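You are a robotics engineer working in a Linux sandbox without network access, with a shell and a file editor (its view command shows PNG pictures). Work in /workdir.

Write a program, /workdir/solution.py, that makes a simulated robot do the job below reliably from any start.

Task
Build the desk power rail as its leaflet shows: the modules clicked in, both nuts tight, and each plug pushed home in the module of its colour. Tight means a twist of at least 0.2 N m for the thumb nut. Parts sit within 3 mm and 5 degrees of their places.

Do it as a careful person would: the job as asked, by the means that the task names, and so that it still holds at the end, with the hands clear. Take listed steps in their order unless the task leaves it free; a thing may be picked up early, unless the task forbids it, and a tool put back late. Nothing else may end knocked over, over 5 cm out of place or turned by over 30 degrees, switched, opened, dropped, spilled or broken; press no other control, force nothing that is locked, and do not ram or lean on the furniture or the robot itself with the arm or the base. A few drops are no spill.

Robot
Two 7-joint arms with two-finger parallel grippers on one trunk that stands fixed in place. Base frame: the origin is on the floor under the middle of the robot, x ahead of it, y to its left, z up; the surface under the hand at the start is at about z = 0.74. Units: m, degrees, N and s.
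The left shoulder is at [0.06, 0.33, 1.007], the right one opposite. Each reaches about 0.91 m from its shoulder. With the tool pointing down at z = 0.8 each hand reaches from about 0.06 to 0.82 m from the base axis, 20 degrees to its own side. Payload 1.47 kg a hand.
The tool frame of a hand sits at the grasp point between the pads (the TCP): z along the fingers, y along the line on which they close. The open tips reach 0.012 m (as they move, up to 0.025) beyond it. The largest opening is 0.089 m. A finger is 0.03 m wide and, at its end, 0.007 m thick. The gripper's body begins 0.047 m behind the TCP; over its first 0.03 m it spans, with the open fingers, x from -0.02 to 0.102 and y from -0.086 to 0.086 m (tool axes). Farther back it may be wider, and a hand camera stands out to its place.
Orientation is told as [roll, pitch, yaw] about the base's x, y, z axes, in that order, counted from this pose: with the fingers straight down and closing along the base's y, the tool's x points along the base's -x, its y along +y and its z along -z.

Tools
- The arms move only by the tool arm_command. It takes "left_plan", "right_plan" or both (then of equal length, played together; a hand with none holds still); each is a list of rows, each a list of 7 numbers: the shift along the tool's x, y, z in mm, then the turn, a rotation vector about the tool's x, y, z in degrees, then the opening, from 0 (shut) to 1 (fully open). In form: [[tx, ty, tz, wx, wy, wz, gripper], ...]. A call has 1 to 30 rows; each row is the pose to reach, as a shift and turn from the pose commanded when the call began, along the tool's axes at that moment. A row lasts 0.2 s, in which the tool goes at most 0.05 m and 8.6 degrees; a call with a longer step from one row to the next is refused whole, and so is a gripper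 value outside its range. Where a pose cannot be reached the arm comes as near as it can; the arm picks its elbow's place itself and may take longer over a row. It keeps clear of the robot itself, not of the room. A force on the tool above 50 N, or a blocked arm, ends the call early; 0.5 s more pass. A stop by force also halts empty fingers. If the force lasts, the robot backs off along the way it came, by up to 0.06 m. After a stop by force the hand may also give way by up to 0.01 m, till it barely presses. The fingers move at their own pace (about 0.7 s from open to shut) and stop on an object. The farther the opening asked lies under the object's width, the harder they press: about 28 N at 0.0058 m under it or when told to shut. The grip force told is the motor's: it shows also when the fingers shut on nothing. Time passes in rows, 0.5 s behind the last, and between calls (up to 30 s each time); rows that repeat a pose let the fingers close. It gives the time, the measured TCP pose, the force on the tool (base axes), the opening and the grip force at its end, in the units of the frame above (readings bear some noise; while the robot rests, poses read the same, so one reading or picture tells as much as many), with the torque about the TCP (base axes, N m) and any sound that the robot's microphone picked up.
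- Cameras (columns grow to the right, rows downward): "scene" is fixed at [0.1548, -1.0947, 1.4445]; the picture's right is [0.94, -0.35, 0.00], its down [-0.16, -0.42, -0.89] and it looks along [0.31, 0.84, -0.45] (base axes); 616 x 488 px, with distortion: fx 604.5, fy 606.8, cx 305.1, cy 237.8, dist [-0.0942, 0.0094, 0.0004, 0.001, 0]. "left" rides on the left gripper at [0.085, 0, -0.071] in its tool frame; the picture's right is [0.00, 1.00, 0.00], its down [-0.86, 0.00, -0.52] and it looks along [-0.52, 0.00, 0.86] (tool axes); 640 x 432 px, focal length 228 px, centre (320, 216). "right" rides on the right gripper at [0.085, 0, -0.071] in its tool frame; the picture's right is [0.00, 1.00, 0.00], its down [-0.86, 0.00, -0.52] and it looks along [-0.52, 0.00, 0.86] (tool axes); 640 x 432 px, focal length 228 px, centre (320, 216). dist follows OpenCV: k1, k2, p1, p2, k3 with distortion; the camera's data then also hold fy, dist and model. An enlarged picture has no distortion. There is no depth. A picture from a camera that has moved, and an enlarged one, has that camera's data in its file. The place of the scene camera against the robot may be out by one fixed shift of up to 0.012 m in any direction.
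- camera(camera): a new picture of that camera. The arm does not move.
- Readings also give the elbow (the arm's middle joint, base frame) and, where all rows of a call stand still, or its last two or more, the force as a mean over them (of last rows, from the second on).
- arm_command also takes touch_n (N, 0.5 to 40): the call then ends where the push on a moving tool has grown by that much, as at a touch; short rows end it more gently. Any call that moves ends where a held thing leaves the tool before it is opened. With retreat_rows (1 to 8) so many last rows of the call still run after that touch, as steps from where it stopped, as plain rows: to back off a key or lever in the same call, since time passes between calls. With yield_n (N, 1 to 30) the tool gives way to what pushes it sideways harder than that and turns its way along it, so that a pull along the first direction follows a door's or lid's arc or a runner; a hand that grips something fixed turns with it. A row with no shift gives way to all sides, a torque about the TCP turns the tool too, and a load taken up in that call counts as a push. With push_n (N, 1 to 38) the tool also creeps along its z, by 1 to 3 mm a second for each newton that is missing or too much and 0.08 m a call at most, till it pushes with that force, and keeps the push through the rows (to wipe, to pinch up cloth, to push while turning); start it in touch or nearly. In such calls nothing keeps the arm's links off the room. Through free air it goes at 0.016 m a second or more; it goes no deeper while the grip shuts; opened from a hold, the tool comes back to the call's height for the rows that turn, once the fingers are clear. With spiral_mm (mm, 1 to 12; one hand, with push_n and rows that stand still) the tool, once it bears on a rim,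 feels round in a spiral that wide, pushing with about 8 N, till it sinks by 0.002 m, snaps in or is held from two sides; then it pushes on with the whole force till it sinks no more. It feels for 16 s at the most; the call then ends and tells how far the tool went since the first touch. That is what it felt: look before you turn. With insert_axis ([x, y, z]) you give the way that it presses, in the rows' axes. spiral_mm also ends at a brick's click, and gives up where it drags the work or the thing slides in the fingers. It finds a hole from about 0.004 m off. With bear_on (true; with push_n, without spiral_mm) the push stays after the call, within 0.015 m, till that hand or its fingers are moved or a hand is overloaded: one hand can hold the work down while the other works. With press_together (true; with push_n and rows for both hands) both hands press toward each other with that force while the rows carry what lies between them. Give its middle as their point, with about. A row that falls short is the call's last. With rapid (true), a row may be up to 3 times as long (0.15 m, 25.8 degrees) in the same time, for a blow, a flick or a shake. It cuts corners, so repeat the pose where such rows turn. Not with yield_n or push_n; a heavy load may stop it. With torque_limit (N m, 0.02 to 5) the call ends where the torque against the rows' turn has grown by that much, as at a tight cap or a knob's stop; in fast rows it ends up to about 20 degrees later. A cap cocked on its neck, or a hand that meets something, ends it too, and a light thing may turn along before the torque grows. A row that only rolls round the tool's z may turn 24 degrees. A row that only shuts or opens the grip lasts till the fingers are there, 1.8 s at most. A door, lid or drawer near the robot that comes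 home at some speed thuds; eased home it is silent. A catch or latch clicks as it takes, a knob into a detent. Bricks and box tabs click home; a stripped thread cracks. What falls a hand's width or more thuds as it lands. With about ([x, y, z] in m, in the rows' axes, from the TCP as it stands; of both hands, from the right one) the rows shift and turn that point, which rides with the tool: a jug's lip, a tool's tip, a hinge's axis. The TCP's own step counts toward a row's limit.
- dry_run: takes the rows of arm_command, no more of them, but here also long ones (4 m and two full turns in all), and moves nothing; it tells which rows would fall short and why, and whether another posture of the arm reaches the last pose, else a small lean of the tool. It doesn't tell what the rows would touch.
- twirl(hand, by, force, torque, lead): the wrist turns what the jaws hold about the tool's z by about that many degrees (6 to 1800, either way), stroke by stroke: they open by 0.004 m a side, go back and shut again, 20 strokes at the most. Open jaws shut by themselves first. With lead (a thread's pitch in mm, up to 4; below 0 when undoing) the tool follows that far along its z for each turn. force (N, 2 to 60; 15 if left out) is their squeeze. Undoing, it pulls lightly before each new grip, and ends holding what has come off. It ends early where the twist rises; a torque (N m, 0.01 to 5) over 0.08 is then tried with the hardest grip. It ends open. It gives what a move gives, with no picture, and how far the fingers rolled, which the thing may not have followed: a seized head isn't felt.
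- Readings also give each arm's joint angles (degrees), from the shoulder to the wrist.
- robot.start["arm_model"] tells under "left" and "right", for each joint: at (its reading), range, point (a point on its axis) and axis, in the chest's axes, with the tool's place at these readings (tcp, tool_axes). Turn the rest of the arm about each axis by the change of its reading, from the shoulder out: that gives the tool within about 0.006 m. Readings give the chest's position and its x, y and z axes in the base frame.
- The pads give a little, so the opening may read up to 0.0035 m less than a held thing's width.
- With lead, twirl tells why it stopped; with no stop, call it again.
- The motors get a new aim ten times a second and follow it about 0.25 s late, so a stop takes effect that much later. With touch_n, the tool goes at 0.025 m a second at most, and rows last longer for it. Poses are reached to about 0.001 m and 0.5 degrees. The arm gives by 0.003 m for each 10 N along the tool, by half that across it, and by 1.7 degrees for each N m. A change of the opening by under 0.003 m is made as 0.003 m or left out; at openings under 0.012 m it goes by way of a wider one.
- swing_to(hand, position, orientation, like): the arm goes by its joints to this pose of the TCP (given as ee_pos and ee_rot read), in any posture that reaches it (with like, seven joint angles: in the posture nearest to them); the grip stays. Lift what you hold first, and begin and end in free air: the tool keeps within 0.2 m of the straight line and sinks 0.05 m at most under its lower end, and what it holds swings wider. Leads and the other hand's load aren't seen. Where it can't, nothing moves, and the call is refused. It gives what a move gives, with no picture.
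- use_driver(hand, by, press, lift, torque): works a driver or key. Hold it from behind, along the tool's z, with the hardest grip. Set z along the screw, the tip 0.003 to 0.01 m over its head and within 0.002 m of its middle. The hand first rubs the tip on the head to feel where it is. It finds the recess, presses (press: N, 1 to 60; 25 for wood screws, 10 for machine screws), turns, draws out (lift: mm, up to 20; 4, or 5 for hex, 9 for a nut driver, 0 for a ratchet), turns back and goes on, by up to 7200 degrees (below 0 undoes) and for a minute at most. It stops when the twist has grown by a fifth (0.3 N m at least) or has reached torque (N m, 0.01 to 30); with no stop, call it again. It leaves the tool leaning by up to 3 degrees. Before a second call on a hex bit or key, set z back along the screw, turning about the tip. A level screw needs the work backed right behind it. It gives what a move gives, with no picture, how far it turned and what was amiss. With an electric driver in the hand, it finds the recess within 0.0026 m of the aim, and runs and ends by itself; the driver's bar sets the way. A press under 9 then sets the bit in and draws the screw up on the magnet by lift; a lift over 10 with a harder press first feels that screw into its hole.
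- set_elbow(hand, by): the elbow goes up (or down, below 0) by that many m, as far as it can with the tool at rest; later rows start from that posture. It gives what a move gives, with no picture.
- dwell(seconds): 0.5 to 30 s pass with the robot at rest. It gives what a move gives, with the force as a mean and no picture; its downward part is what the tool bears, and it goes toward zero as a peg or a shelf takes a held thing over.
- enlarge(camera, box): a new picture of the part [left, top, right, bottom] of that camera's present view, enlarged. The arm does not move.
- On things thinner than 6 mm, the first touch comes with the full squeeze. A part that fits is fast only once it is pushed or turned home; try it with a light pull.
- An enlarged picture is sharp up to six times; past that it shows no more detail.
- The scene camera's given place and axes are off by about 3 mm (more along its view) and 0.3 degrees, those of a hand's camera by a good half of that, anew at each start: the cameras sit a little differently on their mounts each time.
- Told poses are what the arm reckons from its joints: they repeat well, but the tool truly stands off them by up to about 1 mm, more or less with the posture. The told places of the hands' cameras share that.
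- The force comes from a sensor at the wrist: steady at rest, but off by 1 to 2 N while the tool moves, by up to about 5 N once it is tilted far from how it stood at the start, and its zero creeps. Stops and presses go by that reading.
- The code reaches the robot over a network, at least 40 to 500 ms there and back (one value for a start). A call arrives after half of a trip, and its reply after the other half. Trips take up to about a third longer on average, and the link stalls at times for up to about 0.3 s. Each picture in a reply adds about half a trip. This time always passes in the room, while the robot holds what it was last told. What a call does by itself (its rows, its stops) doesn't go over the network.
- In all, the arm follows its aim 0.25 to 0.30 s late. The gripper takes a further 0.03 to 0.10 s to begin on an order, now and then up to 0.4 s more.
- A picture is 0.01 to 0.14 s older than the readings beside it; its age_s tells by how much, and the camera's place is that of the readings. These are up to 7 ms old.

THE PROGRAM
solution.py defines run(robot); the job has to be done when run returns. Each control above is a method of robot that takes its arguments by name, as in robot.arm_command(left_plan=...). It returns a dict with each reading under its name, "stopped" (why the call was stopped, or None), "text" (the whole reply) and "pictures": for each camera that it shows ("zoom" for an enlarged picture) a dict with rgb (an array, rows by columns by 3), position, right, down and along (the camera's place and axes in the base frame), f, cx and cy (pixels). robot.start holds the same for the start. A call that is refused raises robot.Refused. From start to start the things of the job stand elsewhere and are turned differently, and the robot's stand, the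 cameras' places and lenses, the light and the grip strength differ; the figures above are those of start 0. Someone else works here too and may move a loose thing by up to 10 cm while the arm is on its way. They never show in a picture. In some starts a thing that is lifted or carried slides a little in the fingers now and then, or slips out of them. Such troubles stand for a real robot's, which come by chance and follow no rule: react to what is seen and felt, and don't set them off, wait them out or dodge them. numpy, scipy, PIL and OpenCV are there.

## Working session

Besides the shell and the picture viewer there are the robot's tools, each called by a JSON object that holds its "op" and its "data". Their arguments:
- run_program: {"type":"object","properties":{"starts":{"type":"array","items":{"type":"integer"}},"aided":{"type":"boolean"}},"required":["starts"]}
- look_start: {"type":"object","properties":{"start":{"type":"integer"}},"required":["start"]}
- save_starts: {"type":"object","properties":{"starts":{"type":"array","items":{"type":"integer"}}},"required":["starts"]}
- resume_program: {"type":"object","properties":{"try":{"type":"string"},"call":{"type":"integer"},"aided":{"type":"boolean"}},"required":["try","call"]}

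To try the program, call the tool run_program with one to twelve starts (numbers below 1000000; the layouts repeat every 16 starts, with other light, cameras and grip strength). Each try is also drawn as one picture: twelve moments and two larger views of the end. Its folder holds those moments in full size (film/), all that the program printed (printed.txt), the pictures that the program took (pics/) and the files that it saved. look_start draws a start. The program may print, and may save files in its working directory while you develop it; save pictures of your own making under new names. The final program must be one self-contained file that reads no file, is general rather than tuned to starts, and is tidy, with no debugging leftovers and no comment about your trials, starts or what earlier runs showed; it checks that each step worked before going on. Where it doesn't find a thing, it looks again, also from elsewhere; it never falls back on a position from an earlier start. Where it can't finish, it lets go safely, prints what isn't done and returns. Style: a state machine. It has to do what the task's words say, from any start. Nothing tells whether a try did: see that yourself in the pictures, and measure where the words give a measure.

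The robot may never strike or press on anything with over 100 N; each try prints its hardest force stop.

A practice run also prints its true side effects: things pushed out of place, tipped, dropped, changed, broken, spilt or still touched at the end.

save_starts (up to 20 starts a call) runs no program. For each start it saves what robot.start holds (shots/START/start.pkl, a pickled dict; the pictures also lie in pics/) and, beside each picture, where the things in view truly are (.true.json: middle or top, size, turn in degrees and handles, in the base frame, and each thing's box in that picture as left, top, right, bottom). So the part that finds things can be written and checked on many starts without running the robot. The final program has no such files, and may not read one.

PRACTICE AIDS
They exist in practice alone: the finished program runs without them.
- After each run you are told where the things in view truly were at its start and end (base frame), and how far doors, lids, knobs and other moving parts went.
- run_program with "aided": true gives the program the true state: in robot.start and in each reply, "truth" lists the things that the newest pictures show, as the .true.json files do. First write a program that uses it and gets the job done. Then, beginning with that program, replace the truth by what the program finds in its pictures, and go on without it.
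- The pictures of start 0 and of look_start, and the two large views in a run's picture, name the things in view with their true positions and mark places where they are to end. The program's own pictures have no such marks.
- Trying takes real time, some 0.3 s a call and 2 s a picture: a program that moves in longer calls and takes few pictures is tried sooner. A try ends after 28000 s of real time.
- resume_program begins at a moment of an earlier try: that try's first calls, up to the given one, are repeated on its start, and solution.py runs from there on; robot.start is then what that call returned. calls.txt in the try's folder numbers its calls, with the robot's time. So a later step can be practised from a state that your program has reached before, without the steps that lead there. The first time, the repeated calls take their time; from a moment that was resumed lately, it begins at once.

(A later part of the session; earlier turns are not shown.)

```bash
cd /workdir; cat dev/dbg.py dev/common.py dev/e5.py dev/t11.py; cat tools_truth.py; ls runs/007_start18 | head -60; ls runs/009_start0; ls shots
```

```text
import pickle, time
_n=[0]
def keep(name, pic, extra=None):
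    d=dict(f=pic.f,cx=pic.centre[0],cy=pic.centre[1],camera=pic.camera,tool=pic.tool,gap=pic.gap,extra=extra,
           png=cv2.imencode('.png',pic.rgb[:,:,::-1])[1].tobytes())
    pickle.dump(d,open(name+'.pkl','wb'))
def notes(reply):
    return [l for l in reply['text'].split('\n') if not l.startswith(('left_','right_','time','chest')) and 'joints allow' not in l]
def show(arm, tag='', reply=None):
    r=arm.link.readings
    print(tag,'t',r['time'],arm.read('ee_pos'),arm.read('ee_rot'),'F',arm.read('contact_force'),'M',arm.read('moment'),'gap',arm.gap,arm.read('gripper_force'),'q',[round(x) for x in arm.read('joint angles')],r['stopped'],notes(r))
def camera_pose(arm, eye, R):
    return pose(np.array(eye)-R@arm.mount[:3,3], R)
def goto(arm,T):
    best=max(((arm.follows(p),-len(p),i,p) for i,p in enumerate([arm.path(T,wind=w) for w in (0,-1,1)])),key=lambda x:(min(x[0],8),x[1]))
    r=arm.play(best[3])
    if r['stopped'] or notes(r) or apart(arm.tool,T)[0]>0.002: show(arm,'GOTO %.1f %s'%(best[0],T[:3,3]))
def look(arm,name,c,az,el,dist,span,flip=False):
    """eye at azimuth az, elevation el from the point"""
    c=np.array(c); eye=c+dist*np.array([np.cos(np.radians(az))*np.cos(np.radians(el)),np.sin(np.radians(az))*np.cos(np.radians(el)),np.sin(np.radians(el))])
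    cands=[]
    for yaw in range(0,360,30):
        for lean in (-15,0,15,30,45):
            T=camera_pose(arm,eye,hand_down(yaw,lean))
            l=apply(inverse(T@arm.mount),c)
            if l[2]<0.05: continue
            uv=228*l[:2]/l[2]
            if abs(uv[0])>170 or uv[1]>-20 or uv[1]<-150 or T[2,3]<0.85 or T[0,3]>0.74: continue
            cands.append((np.linalg.norm(uv-[0,-70])+0.3*apart(T,arm.aim)[1],T))
    cands.sort(key=lambda x:x[0])
    q,s=arm.chain.solve([T for _,T in cands])
    ok=[T for (_,T),k in zip(cands,s) if k>8]
    if not ok: print('no view',name); return
    goto(arm,ok[0]); keep(name,arm.close_up(c,span))
def fingers(a):
    goto(a,pose([0.32,a.sign*0.10,0.86],hand_down(180,10)))
    h=a.side
    keep(f'fing_{h}_a',a.picture((210,300),4)); keep(f'fing_{h}_b',a.picture((430,300),4))
def park(a): goto(a,pose([0.36,a.sign*0.42,1.0],hand_down(180)))
LOG=open('log.txt','w')
def say(*a): print(*a,file=LOG,flush=True)
def st(a,tag):
    r=a.link.readings
    say(tag,'t%.0f'%r['time'],np.round(a.tool[:3,3]*1000,1),a.read('ee_rot'),'F',a.read('contact_force'),'M',a.read('moment'),'gap %.1f'%(a.gap*1000),a.read('gripper_force'),r['stopped'],notes(r))
def tip(g): return 0.012+np.sqrt(0.055**2-(0.035465-(0.0888-g)/2)**2)-0.042039
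def best_yaw(a,p,yaws):
    Ts=[pose(p,hand_down(y)) for y in yaws]; q,s=a.chain.solve(Ts); return yaws[int(np.argmax(np.minimum(s,60)))]
def pick(a,p,yaw,w,ztip,extra=14):
    yaw=best_yaw(a,[p[0],p[1],0.85],[yaw,yaw+180])
    T=pose([p[0],p[1],ztip+tip(w*MM)],hand_down(yaw))
    goto(a,shifted(T,[0,0,0.1])); a.set_opening((w+extra)*MM)
    a.line(shifted(T,[0,0,0.03])); a.line(T,touch_n=5); st(a,'down')
    a.set_opening((w-8)*MM); st(a,'grip')
    a.line(shifted(T,[0,0,0.1])); st(a,'lifted')
    keep('hand_%d'%len(glob.glob('hand_*')),a.close_up(apply(a.tool,[0,0,0.03]),0.08))
def over(a,p,yaw,z):
    T=pose([p[0],p[1],z],hand_down(yaw)); goto(a,shifted(T,[0,0,0.06])); a.line(T); return T
def release(a,w):
    a.set_opening((w+10)*MM); st(a,'open'); a.line(shifted(a.aim,[0,0,0.1]))
import glob
def run(robot):
    link=Link(robot); arms={h:Arm(link,h) for h in HANDS}; L,R=arms['left'],arms['right']
    truth=list(robot.start['truth']); get=lambda n:[t for t in truth if t['name']==n]
    c=get('red charger')[0]['centre']
    rail=pose([c[0]-0.18,c[1]-0.3,0.758],turn(Z,-90))
    for h,a in arms.items(): a.swing(pose([0.36,a.sign*0.42,1.0],hand_down(180)))
    def tr(n):
        r=robot.camera(camera='scene'); say('   truth',[(t['centre'],t['yaw'],t['tilt']) for t in r['truth'] if t['name']==n])
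    # module
    for name,x in (('switch module',-0.138),('red socket module',0.0)):
        t=get(name)[0]; pick(L,t['centre'],t['yaw'],39.3,0.758+0.0225,18)
        z0=0.758+0.005+0.0225+tip(0.0393)
        T=over(L,apply(rail,[x,0,0]),-90,z0+0.016); keep('above_'+name[:3],L.close_up(apply(L.tool,[0,0,0.04]),0.1))
        L.line(shifted(T,[0,0,-0.02]),touch_n=3); st(L,'touch (seat %.1f)'%(z0*1000))
        for f in (6,12,20,30):
            L.play([L.aim]*5,push_n=f); st(L,'push %d'%f)
        L.line(shifted(L.aim,[0,0,0.004]),touch_n=8); st(L,'pull')
        release(L,39.3+6); tr(name)
    park(L)
    for t,x in zip(get('end block'),(0.181,-0.181)):
        pick(R,t['centre'],t['yaw'],45,0.758+0.013)
        z0=0.758+0.005+0.013+tip(0.045)
        T=over(R,apply(rail,[x,0,0]),90,z0+0.043)
        R.line(shifted(T,[0,0,-0.047]),touch_n=4); st(R,'block touch (seat %.1f)'%(z0*1000))
        R.play([R.aim]*5,push_n=10); st(R,'push')
        release(R,45); tr('end block')
    t=get('rail fascia')[0]; pick(R,t['centre'],t['yaw'],52,0.758+0.002)
    z0=0.758+0.019+0.002+tip(0.052)
    T=over(R,apply(rail,[0,0,0]),90,z0+0.025); keep('above_fascia',R.picture())
    R.line(shifted(T,[0,0,-0.029]),touch_n=4); st(R,'fascia touch (seat %.1f)'%(z0*1000))
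    R.play([R.aim]*5,push_n=10); st(R,'push')
    release(R,52); tr('rail fascia')
    t=get('thumb nut')[0]; pick(R,t['centre'],180,25,0.758+0.0055)
    z0=0.758+0.030+0.0055+tip(0.025)
    T=over(R,apply(rail,[0.181,0,0]),180,z0+0.018); keep('above_nut',R.close_up(apply(R.tool,[0,0,0.04]),0.07))
    R.line(shifted(T,[0,0,-0.015]),touch_n=3); st(R,'nut touch (seat %.1f)'%(z0*1000))
    for i in range(4):
        r=link('twirl',hand='right',by=1800,lead=1.0,torque=0.3); R.aim=R.tool; R.opening=R.gap; st(R,'twirl'); tr('thumb nut')
        keep('nut_%d'%i,R.close_up(apply(R.tool,[0,0,0.02]),0.07))
        if 'tight' in r['text'] or 'twist' in r['text']: break
    release(R,25); park(R)
    t=get('red charger')[0]; pick(L,t['centre'],180,24,0.758+0.034)
    z0=0.758+0.033+0.014+tip(0.024)
    T=over(L,apply(rail,[0,0,0]),180,z0+0.022); keep('above_plug',L.close_up(apply(L.tool,[0,0,0.04]),0.09))
    L.line(shifted(T,[0,0,-0.025]),touch_n=3); st(L,'plug touch (seat %.1f)'%(z0*1000))
    L.play([L.aim]*3,push_n=25,spiral_mm=3); st(L,'spiral')
    L.play([L.aim]*5,push_n=36); st(L,'push')
    release(L,24); tr('red charger')
    for x,top,w in ((-0.24,0.046,9),(-0.185,0.048,14),(-0.13,0.06,12)):
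        p=apply(rail,[x,0.18,0]); T=pose([p[0],p[1],0.758+top-0.015+tip(w*MM)],hand_down(180))
        goto(L,shifted(T,[0,0,0.08])); L.set_opening((w+12)*MM); L.line(T); L.set_opening(0); st(L,'grip plug')
        L.line(shifted(T,[0,0,0.02]),touch_n=3); st(L,'pull plug'); L.line(shifted(T,[0,0,0.06]))
        keep('plug_%d'%w,L.close_up(apply(L.tool,[0,0,0.035]),0.07)); r=robot.camera(camera='left'); say([t for t in r['truth'] if 'stick' in t['name'] or 'tester' in t['name']])
        L.line(shifted(T,[0,0,0.02])); L.line(shifted(T,[0,0,-0.002]),touch_n=4); st(L,'back'); release(L,w)
    park(L)
exec(open('/workdir/dev/lib.py').read())
rng=np.random.default_rng(0); res=[]; parts={}
mode=sys.argv[1]
for d in RUNS:
    T0=rail_truth(d); sv=[bload(f) for f in sorted(glob.glob(d+'survey*'))]
    for f in sorted(glob.glob(d+'part*_0.pkl')):
        pics=[bload(f),bload(f.replace('_0.pkl','_1.pkl'))]; t=pics[0].extra; c=np.array(t['centre'])
        if mode=='survey':
            pics=[p for p in sv if ((p.project(c)>35)&(p.project(c)<p.size-35)).all()]
            pics=sorted(pics,key=lambda p:np.linalg.norm(p.eye-c))[:2]
        part=parts.setdefault(t['name'],part_named(t['name'])); t0=time.time()
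        s,T=recognise(part,pics,c+rng.uniform(-8,8,3)*MM,levels_at(T0,c))
        e=(apply(T,part.shape.middle)-c)/MM if T is not None else np.ones(3)*99; tilt=angle(T[:3,2],Z) if T is not None else -1
        bad=np.linalg.norm(e)>3 or abs(tilt-t['tilt'])>6
        res.append((s,bad,time.time()-t0))
        if bad or s<0.4: print('BAD' if bad else 'low',f[-28:],t['name'],len(pics),'score %.2f'%s,e.round(1),'tilt %.0f/%d'%(tilt,t['tilt']),'paint %.2f'%(painted(part,T,pics) if T is not None else 0),'%.1fs'%res[-1][2])
r=np.array(res); print(len(r),'bad',r[:,1].sum(),'score pct',np.percentile(r[:,0],[0,5,25,50,75]),'time',r[:,2].mean(),r[:,2].max())
import json,sys
for s in range(16):
    seen={}
    for c in ['scene','left','right']:
        for t in json.load(open(f'shots/{s}/pics/000_{c}.true.json'))['things']:
            seen[(t['name'],tuple(t['centre']) if 'centre' in t else str(t))]=t
    print('--- start',s)
    for k,t in sorted(seen.items()):
        print('  %-22s'%t['name'],t.get('centre'),'yaw',t.get('yaw'),'tilt',t.get('tilt'),t.get('foot_top_z'), {a:b for a,b in t.items() if a not in ('name','centre','yaw','tilt','foot_top_z','box','size')} or '')
calls.txt
film
film.png
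fing_left_0.0.pkl
fing_left_0.45.pkl
fing_left_a.pkl
fing_left_b.pkl
fing_left_full.pkl
fing_right_0.0.pkl
fing_right_0.45.pkl
fing_right_a.pkl
fing_right_b.pkl
fing_right_full.pkl
leaflet.pkl
overview.pkl
part_left10_0.pkl
part_left10_1.pkl
part_left11_0.pkl
part_left11_1.pkl
part_left12_0.pkl
part_left12_1.pkl
part_left13_0.pkl
part_left13_1.pkl
part_left15_0.pkl
part_left15_1.pkl
part_left8_0.pkl
part_left8_1.pkl
part_right10_0.pkl
part_right10_1.pkl
part_right11_0.pkl
part_right11_1.pkl
part_right12_0.pkl
part_right12_1.pkl
part_right13_0.pkl
part_right13_1.pkl
part_right14_0.pkl
part_right14_1.pkl
part_right15_0.pkl
part_right15_1.pkl
part_right8_0.pkl
part_right8_1.pkl
part_right9_0.pkl
part_right9_1.pkl
pics
printed.txt
rail_left_0.pkl
rail_left_1.pkl
rail_right_0.pkl
rail_right_1.pkl
solution.py
survey_left_0.pkl
survey_left_1.pkl
survey_left_2.pkl
survey_right_0.pkl
survey_right_1.pkl
survey_right_2.pkl
truth.pkl
above_fascia.pkl
above_nut.pkl
above_plug.pkl
above_red.pkl
above_swi.pkl
calls.txt
film
film.png
hand_0.pkl
hand_1.pkl
hand_2.pkl
hand_3.pkl
hand_4.pkl
hand_5.pkl
hand_6.pkl
log.txt
nut_0.pkl
nut_1.pkl
nut_2.pkl
pics
plug_12.pkl
plug_14.pkl
plug_9.pkl
printed.txt
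solution.py
0
1
10
11
12
13
14
15
2
3
4
5
6
7
8
9
```

```bash
cd /workdir; python3 tools_truth.py | head -150
```

```text
--- start 0
  audio module           [0.592, -0.247, 0.769] yaw 88.0 tilt 90 [0.758, 0.78] 
  blank module           [0.693, -0.339, 0.763] yaw -90.0 tilt 77 [0.74, 0.786] 
  end block              [0.526, -0.182, 0.769] yaw 132.0 tilt 0 [0.758, 0.78] 
  end block              [0.743, -0.161, 0.769] yaw 17.0 tilt 0 [0.758, 0.78] 
  network module         [0.746, -0.322, 0.769] yaw -105.0 tilt 90 [0.758, 0.78] 
  phone module           [0.596, -0.378, 0.751] yaw -3.0 tilt 90 [0.74, 0.762] 
  rail fascia            [0.625, 0.065, 0.763] yaw -90.0 tilt 0 [0.758, 0.769] 
  red charger            [0.71, 0.365, 0.787] yaw -90.0 tilt 0 [0.762, 0.812] 
  red socket module      [0.462, 0.286, 0.772] yaw -161.0 tilt 0 [0.758, 0.786] 
  switch module          [0.688, 0.444, 0.774] yaw 78.0 tilt 0 [0.758, 0.79] 
  thumb nut              [0.681, -0.211, 0.765] yaw 28.0 tilt 0 [0.758, 0.773] 
  thumb nut              [0.755, -0.257, 0.765] yaw 51.0 tilt 0 [0.758, 0.773] 
  usb module             [0.43, -0.219, 0.759] yaw -172.0 tilt 90 [0.74, 0.778] 
  video module           [0.522, -0.285, 0.769] yaw 66.0 tilt 90 [0.758, 0.78] 
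  white socket module    [0.605, 0.445, 0.772] yaw 3.0 tilt 0 [0.758, 0.786] 
  white socket module    [0.705, 0.105, 0.772] yaw -58.0 tilt 0 [0.758, 0.786] 
--- start 1
  audio module           [0.509, -0.452, 0.769] yaw 179.0 tilt 90 [0.758, 0.78] 
  blank module           [0.458, -0.411, 0.769] yaw 171.0 tilt 90 [0.758, 0.78] 
  end block              [0.731, -0.086, 0.769] yaw 47.0 tilt 0 [0.758, 0.78] 
  end block              [0.75, -0.197, 0.769] yaw -22.0 tilt 0 [0.758, 0.78] 
  network module         [0.51, -0.34, 0.772] yaw -90.0 tilt 0 [0.758, 0.786] 
  phone module           [0.417, -0.358, 0.754] yaw -150.0 tilt 180 [0.74, 0.768] 
  rail fascia            [0.625, -0.085, 0.763] yaw -90.0 tilt 0 [0.758, 0.769] 
  red charger            [0.71, 0.215, 0.787] yaw -90.0 tilt 0 [0.762, 0.812] 
  red socket module      [0.696, -0.011, 0.772] yaw -45.0 tilt 0 [0.758, 0.786] 
  switch module          [0.597, 0.241, 0.774] yaw 164.0 tilt 0 [0.758, 0.79] 
  thumb nut              [0.65, -0.389, 0.765] yaw -40.0 tilt 0 [0.758, 0.773] 
  thumb nut              [0.664, -0.468, 0.765] yaw 21.0 tilt 0 [0.758, 0.773] 
  usb module             [0.747, -0.513, 0.754] yaw -113.0 tilt 0 [0.74, 0.768] 
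  video module           [0.733, -0.345, 0.769] yaw -57.0 tilt 90 [0.758, 0.78] 
  white socket module    [0.458, 0.118, 0.772] yaw 167.0 tilt 0 [0.758, 0.786] 
  white socket module    [0.671, 0.301, 0.772] yaw 81.0 tilt 0 [0.758, 0.786] 
--- start 2
  audio module           [0.681, 0.06, 0.769] yaw 172.0 tilt 90 [0.758, 0.78] 
  blank module           [0.46, -0.391, 0.751] yaw 77.0 tilt 90 [0.74, 0.762] 
  end block              [0.733, -0.198, 0.769] yaw -120.0 tilt 0 [0.758, 0.78] 
  end block              [0.743, 0.013, 0.769] yaw -54.0 tilt 0 [0.758, 0.78] 
  network module         [0.518, -0.437, 0.751] yaw 21.0 tilt 90 [0.74, 0.762] 
  phone module           [0.649, -0.242, 0.769] yaw 174.0 tilt 90 [0.758, 0.78] 
  rail fascia            [0.625, 0.015, 0.763] yaw -90.0 tilt 0 [0.758, 0.769] 
  red charger            [0.71, 0.315, 0.787] yaw -90.0 tilt 0 [0.762, 0.812] 
  red socket module      [0.437, 0.07, 0.764] yaw 7.0 tilt 39 [0.739, 0.789] 
  switch module          [0.486, 0.293, 0.774] yaw -159.0 tilt 0 [0.758, 0.79] 
  thumb nut              [0.415, -0.273, 0.747] yaw -44.0 tilt 180 [0.74, 0.755] 
  thumb nut              [0.735, -0.368, 0.765] yaw 76.0 tilt 0 [0.758, 0.773] 
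  usb module             [0.6, -0.372, 0.769] yaw -68.0 tilt 90 [0.758, 0.78] 
  video module           [0.554, -0.317, 0.769] yaw -114.0 tilt 90 [0.758, 0.78] 
  white socket module    [0.522, 0.401, 0.772] yaw 127.0 tilt 0 [0.758, 0.786] 
  white socket module    [0.606, 0.275, 0.772] yaw 104.0 tilt 0 [0.758, 0.786] 
--- start 3
  audio module           [0.6, -0.19, 0.772] yaw -90.0 tilt 0 [0.758, 0.786] 
  blank module           [0.59, -0.246, 0.769] yaw -152.0 tilt 90 [0.758, 0.78] 
  end block              [0.737, -0.013, 0.769] yaw 70.0 tilt 0 [0.758, 0.78] 
  end block              [0.751, -0.136, 0.769] yaw 144.0 tilt 0 [0.758, 0.78] 
  network module         [0.51, -0.19, 0.772] yaw -90.0 tilt 0 [0.758, 0.786] 
  phone module           [0.751, -0.338, 0.763] yaw -90.0 tilt 75 [0.739, 0.786] 
  rail fascia            [0.625, 0.065, 0.763] yaw -90.0 tilt 0 [0.758, 0.769] 
  red charger            [0.71, 0.365, 0.787] yaw -90.0 tilt 0 [0.762, 0.812] 
  red socket module      [0.7, 0.133, 0.772] yaw -56.0 tilt 0 [0.758, 0.786] 
  switch module          [0.485, 0.408, 0.774] yaw 89.0 tilt 0 [0.758, 0.79] 
  thumb nut              [0.651, -0.205, 0.765] yaw 180.0 tilt 0 [0.758, 0.773] 
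  thumb nut              [0.746, -0.228, 0.765] yaw 135.0 tilt 0 [0.758, 0.773] 
  usb module             [0.659, -0.303, 0.769] yaw 31.0 tilt 90 [0.758, 0.78] 
  video module           [0.488, -0.315, 0.769] yaw -98.0 tilt 90 [0.758, 0.78] 
  white socket module    [0.611, 0.31, 0.772] yaw -34.0 tilt 0 [0.758, 0.786] 
  white socket module    [0.68, 0.425, 0.772] yaw -104.0 tilt 0 [0.758, 0.786] 
--- start 4
  audio module           [0.573, -0.356, 0.769] yaw -70.0 tilt 90 [0.758, 0.78] 
  blank module           [0.463, -0.34, 0.769] yaw 179.0 tilt 90 [0.758, 0.78] 
  end block              [0.705, -0.245, 0.769] yaw -90.0 tilt 0 [0.758, 0.78] 
  end block              [0.749, -0.14, 0.769] yaw 14.0 tilt 0 [0.758, 0.78] 
  network module         [0.6, -0.442, 0.751] yaw -97.0 tilt 90 [0.74, 0.762] 
  phone module           [0.736, -0.405, 0.769] yaw -36.0 tilt 90 [0.758, 0.78] 
  rail fascia            [0.625, -0.035, 0.763] yaw -90.0 tilt 0 [0.758, 0.769] 
  red charger            [0.71, 0.265, 0.787] yaw -90.0 tilt 0 [0.762, 0.812] 
  red socket module      [0.7, 0.041, 0.772] yaw -72.0 tilt 0 [0.758, 0.786] 
  switch module          [0.628, 0.242, 0.774] yaw -118.0 tilt 0 [0.758, 0.79] 
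  thumb nut              [0.733, -0.348, 0.765] yaw 5.0 tilt 0 [0.758, 0.773] 
  thumb nut              [0.761, -0.23, 0.765] yaw -1.0 tilt 0 [0.758, 0.773] 
  usb module             [0.683, -0.335, 0.769] yaw 39.0 tilt 90 [0.758, 0.78] 
  video module           [0.456, -0.399, 0.769] yaw 171.0 tilt 90 [0.758, 0.78] 
  white socket module    [0.43, 0.192, 0.762] yaw 79.0 tilt 29 [0.739, 0.785] 
  white socket module    [0.574, 0.354, 0.772] yaw -12.0 tilt 0 [0.758, 0.786] 
--- start 5
  audio module           [0.651, -0.148, 0.769] yaw -144.0 tilt 90 [0.758, 0.78] 
  blank module           [0.51, -0.195, 0.772] yaw -90.0 tilt 0 [0.758, 0.786] 
  end block              [0.699, 0.086, 0.769] yaw 159.0 tilt 0 [0.758, 0.78] 
  end block              [0.725, -0.024, 0.769] yaw -3.0 tilt 0 [0.758, 0.78] 
  network module         [0.432, -0.17, 0.76] yaw -177.0 tilt 91 [0.74, 0.779] 
  phone module           [0.584, -0.228, 0.769] yaw -146.0 tilt 90 [0.758, 0.78] 
  rail fascia            [0.625, 0.115, 0.763] yaw -90.0 tilt 0 [0.758, 0.769] 
  red charger            [0.71, 0.415, 0.787] yaw -90.0 tilt 0 [0.762, 0.812] 
  red socket module      [0.695, 0.473, 0.772] yaw -137.0 tilt 0 [0.758, 0.786] 
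  switch module          [0.491, 0.378, 0.774] yaw 31.0 tilt 0 [0.758, 0.79] 
  thumb nut              [0.734, -0.215, 0.765] yaw 24.0 tilt 0 [0.758, 0.773] 
  thumb nut              [0.739, -0.167, 0.765] yaw 8.0 tilt 0 [0.758, 0.773] 
  usb module             [0.701, -0.293, 0.761] yaw -90.0 tilt 72 [0.739, 0.783] 
  video module           [0.504, -0.156, 0.769] yaw 104.0 tilt 90 [0.758, 0.78] 
  white socket module    [0.488, 0.535, 0.763] yaw -99.0 tilt 86 [0.74, 0.787] 
  white socket module    [0.609, 0.385, 0.772] yaw -7.0 tilt 0 [0.758, 0.786] 
--- start 6
  audio module           [0.746, -0.396, 0.769] yaw -33.0 tilt 90 [0.758, 0.78] 
  blank module           [0.508, -0.49, 0.762] yaw -90.0 tilt 70 [0.739, 0.785] 
  end block              [0.707, -0.28, 0.769] yaw -11.0 tilt 0 [0.758, 0.78] 
  end block              [0.743, -0.209, 0.769] yaw 166.0 tilt 0 [0.758, 0.78] 
  network module         [0.742, -0.469, 0.769] yaw -92.0 tilt 90 [0.758, 0.78] 
  phone module           [0.685, -0.467, 0.769] yaw -104.0 tilt 90 [0.758, 0.78] 
  rail fascia            [0.61, -0.111, 0.763] yaw -87.0 tilt 0 [0.758, 0.769] 
  red charger            [0.71, 0.215, 0.787] yaw -90.0 tilt 0 [0.762, 0.812] 
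  red socket module      [0.456, -0.044, 0.772] yaw -36.0 tilt 0 [0.758, 0.786] 
  switch module          [0.52, 0.227, 0.774] yaw 150.0 tilt 0 [0.758, 0.79] 
  thumb nut              [0.567, -0.359, 0.765] yaw 93.0 tilt 0 [0.758, 0.773] 
  thumb nut              [0.616, -0.41, 0.765] yaw -2.0 tilt 0 [0.758, 0.773] 
  usb module             [0.392, -0.331, 0.751] yaw 170.0 tilt 90 [0.74, 0.762] 
  video module           [0.444, -0.492, 0.751] yaw -150.0 tilt 90 [0.74, 0.762] 
  white socket module    [0.458, 0.133, 0.772] yaw 19.0 tilt 0 [0.758, 0.786] 
  white socket module    [0.684, 0.336, 0.763] yaw -82.0 tilt 86 [0.74, 0.787] 
--- start 7
  audio module           [0.495, -0.146, 0.769] yaw 144.0 tilt 90 [0.758, 0.78] 
  blank module           [0.577, -0.156, 0.769] yaw 124.0 tilt 90 [0.758, 0.78] 
  end block              [0.696, -0.059, 0.769] yaw 53.0 tilt 0 [0.758, 0.78] 
  end block              [0.709, 0.113, 0.769] yaw 142.0 tilt 0 [0.758, 0.78] 
  network module         [0.428, -0.239, 0.751] yaw 59.0 tilt 90 [0.74, 0.762] 
  phone module           [0.703, -0.251, 0.769] yaw 162.0 tilt 90 [0.758, 0.78] 
  rail fascia            [0.625, 0.115, 0.763] yaw -90.0 tilt 0 [0.758, 0.769] 
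  red charger            [0.71, 0.415, 0.787] yaw -90.0 tilt 0 [0.762, 0.812] 
  red socket module      [0.465, 0.37, 0.772] yaw 133.0 tilt 0 [0.758, 0.786] 
  switch module          [0.43, 0.293, 0.764] yaw 176.0 tilt 28 [0.739, 0.788] 
  thumb nut              [0.548, -0.234, 0.765] yaw 3.0 tilt 0 [0.758, 0.773] 
  thumb nut              [0.606, -0.314, 0.747] yaw -107.0 tilt 180 [0.74, 0.755] 
  usb module             [0.6, -0.195, 0.772] yaw -90.0 tilt 0 [0.758, 0.786] 
  video module           [0.532, -0.312, 0.754] yaw -32.0 tilt 0 [0.74, 0.768] 
  white socket module    [0.571, 0.482, 0.772] yaw 54.0 tilt 0 [0.758, 0.786] 
  white socket module    [0.716, 0.489, 0.772] yaw 20.0 tilt 0 [0.758, 0.786] 
--- start 8
  audio module           [0.625, -0.195, 0.769] yaw -94.0 tilt 90 [0.758, 0.78] 
  blank module           [0.44, -0.167, 0.762] yaw 180.0 tilt 108 [0.739, 0.785] 
  end block              [0.723, 0.043, 0.769] yaw -5.0 tilt 0 [0.758, 0.78] 
  end block              [0.738, -0.055, 0.769] yaw 39.0 tilt 0 [0.758, 0.78] 
  network module         [0.515, -0.191, 0.769] yaw 162.0 tilt 90 [0.758, 0.78] 
  phone module           [0.757, -0.217, 0.769] yaw 15.0 tilt 90 [0.758, 0.78] 
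  rail fascia            [0.625, 0.115, 0.763] yaw -90.0 tilt 0 [0.758, 0.769] 
  red charger            [0.71, 0.415, 0.787] yaw -90.0 tilt 0 [0.762, 0.812] 
  red socket module      [0.466, 0.486, 0.772] yaw 71.0 tilt 0 [0.758, 0.786] 
  switch module          [0.6, 0.455, 0.774] yaw 54.0 tilt 0 [0.758, 0.79] 
  thumb nut              [0.656, -0.258, 0.765] yaw 39.0 tilt 0 [0.758, 0.773] 
  thumb nut              [0.688, -0.188, 0.765] yaw 125.0 tilt 0 [0.758, 0.773] 
  usb module             [0.395, -0.261, 0.751] yaw 158.0 tilt 90 [0.74, 0.762] 
```

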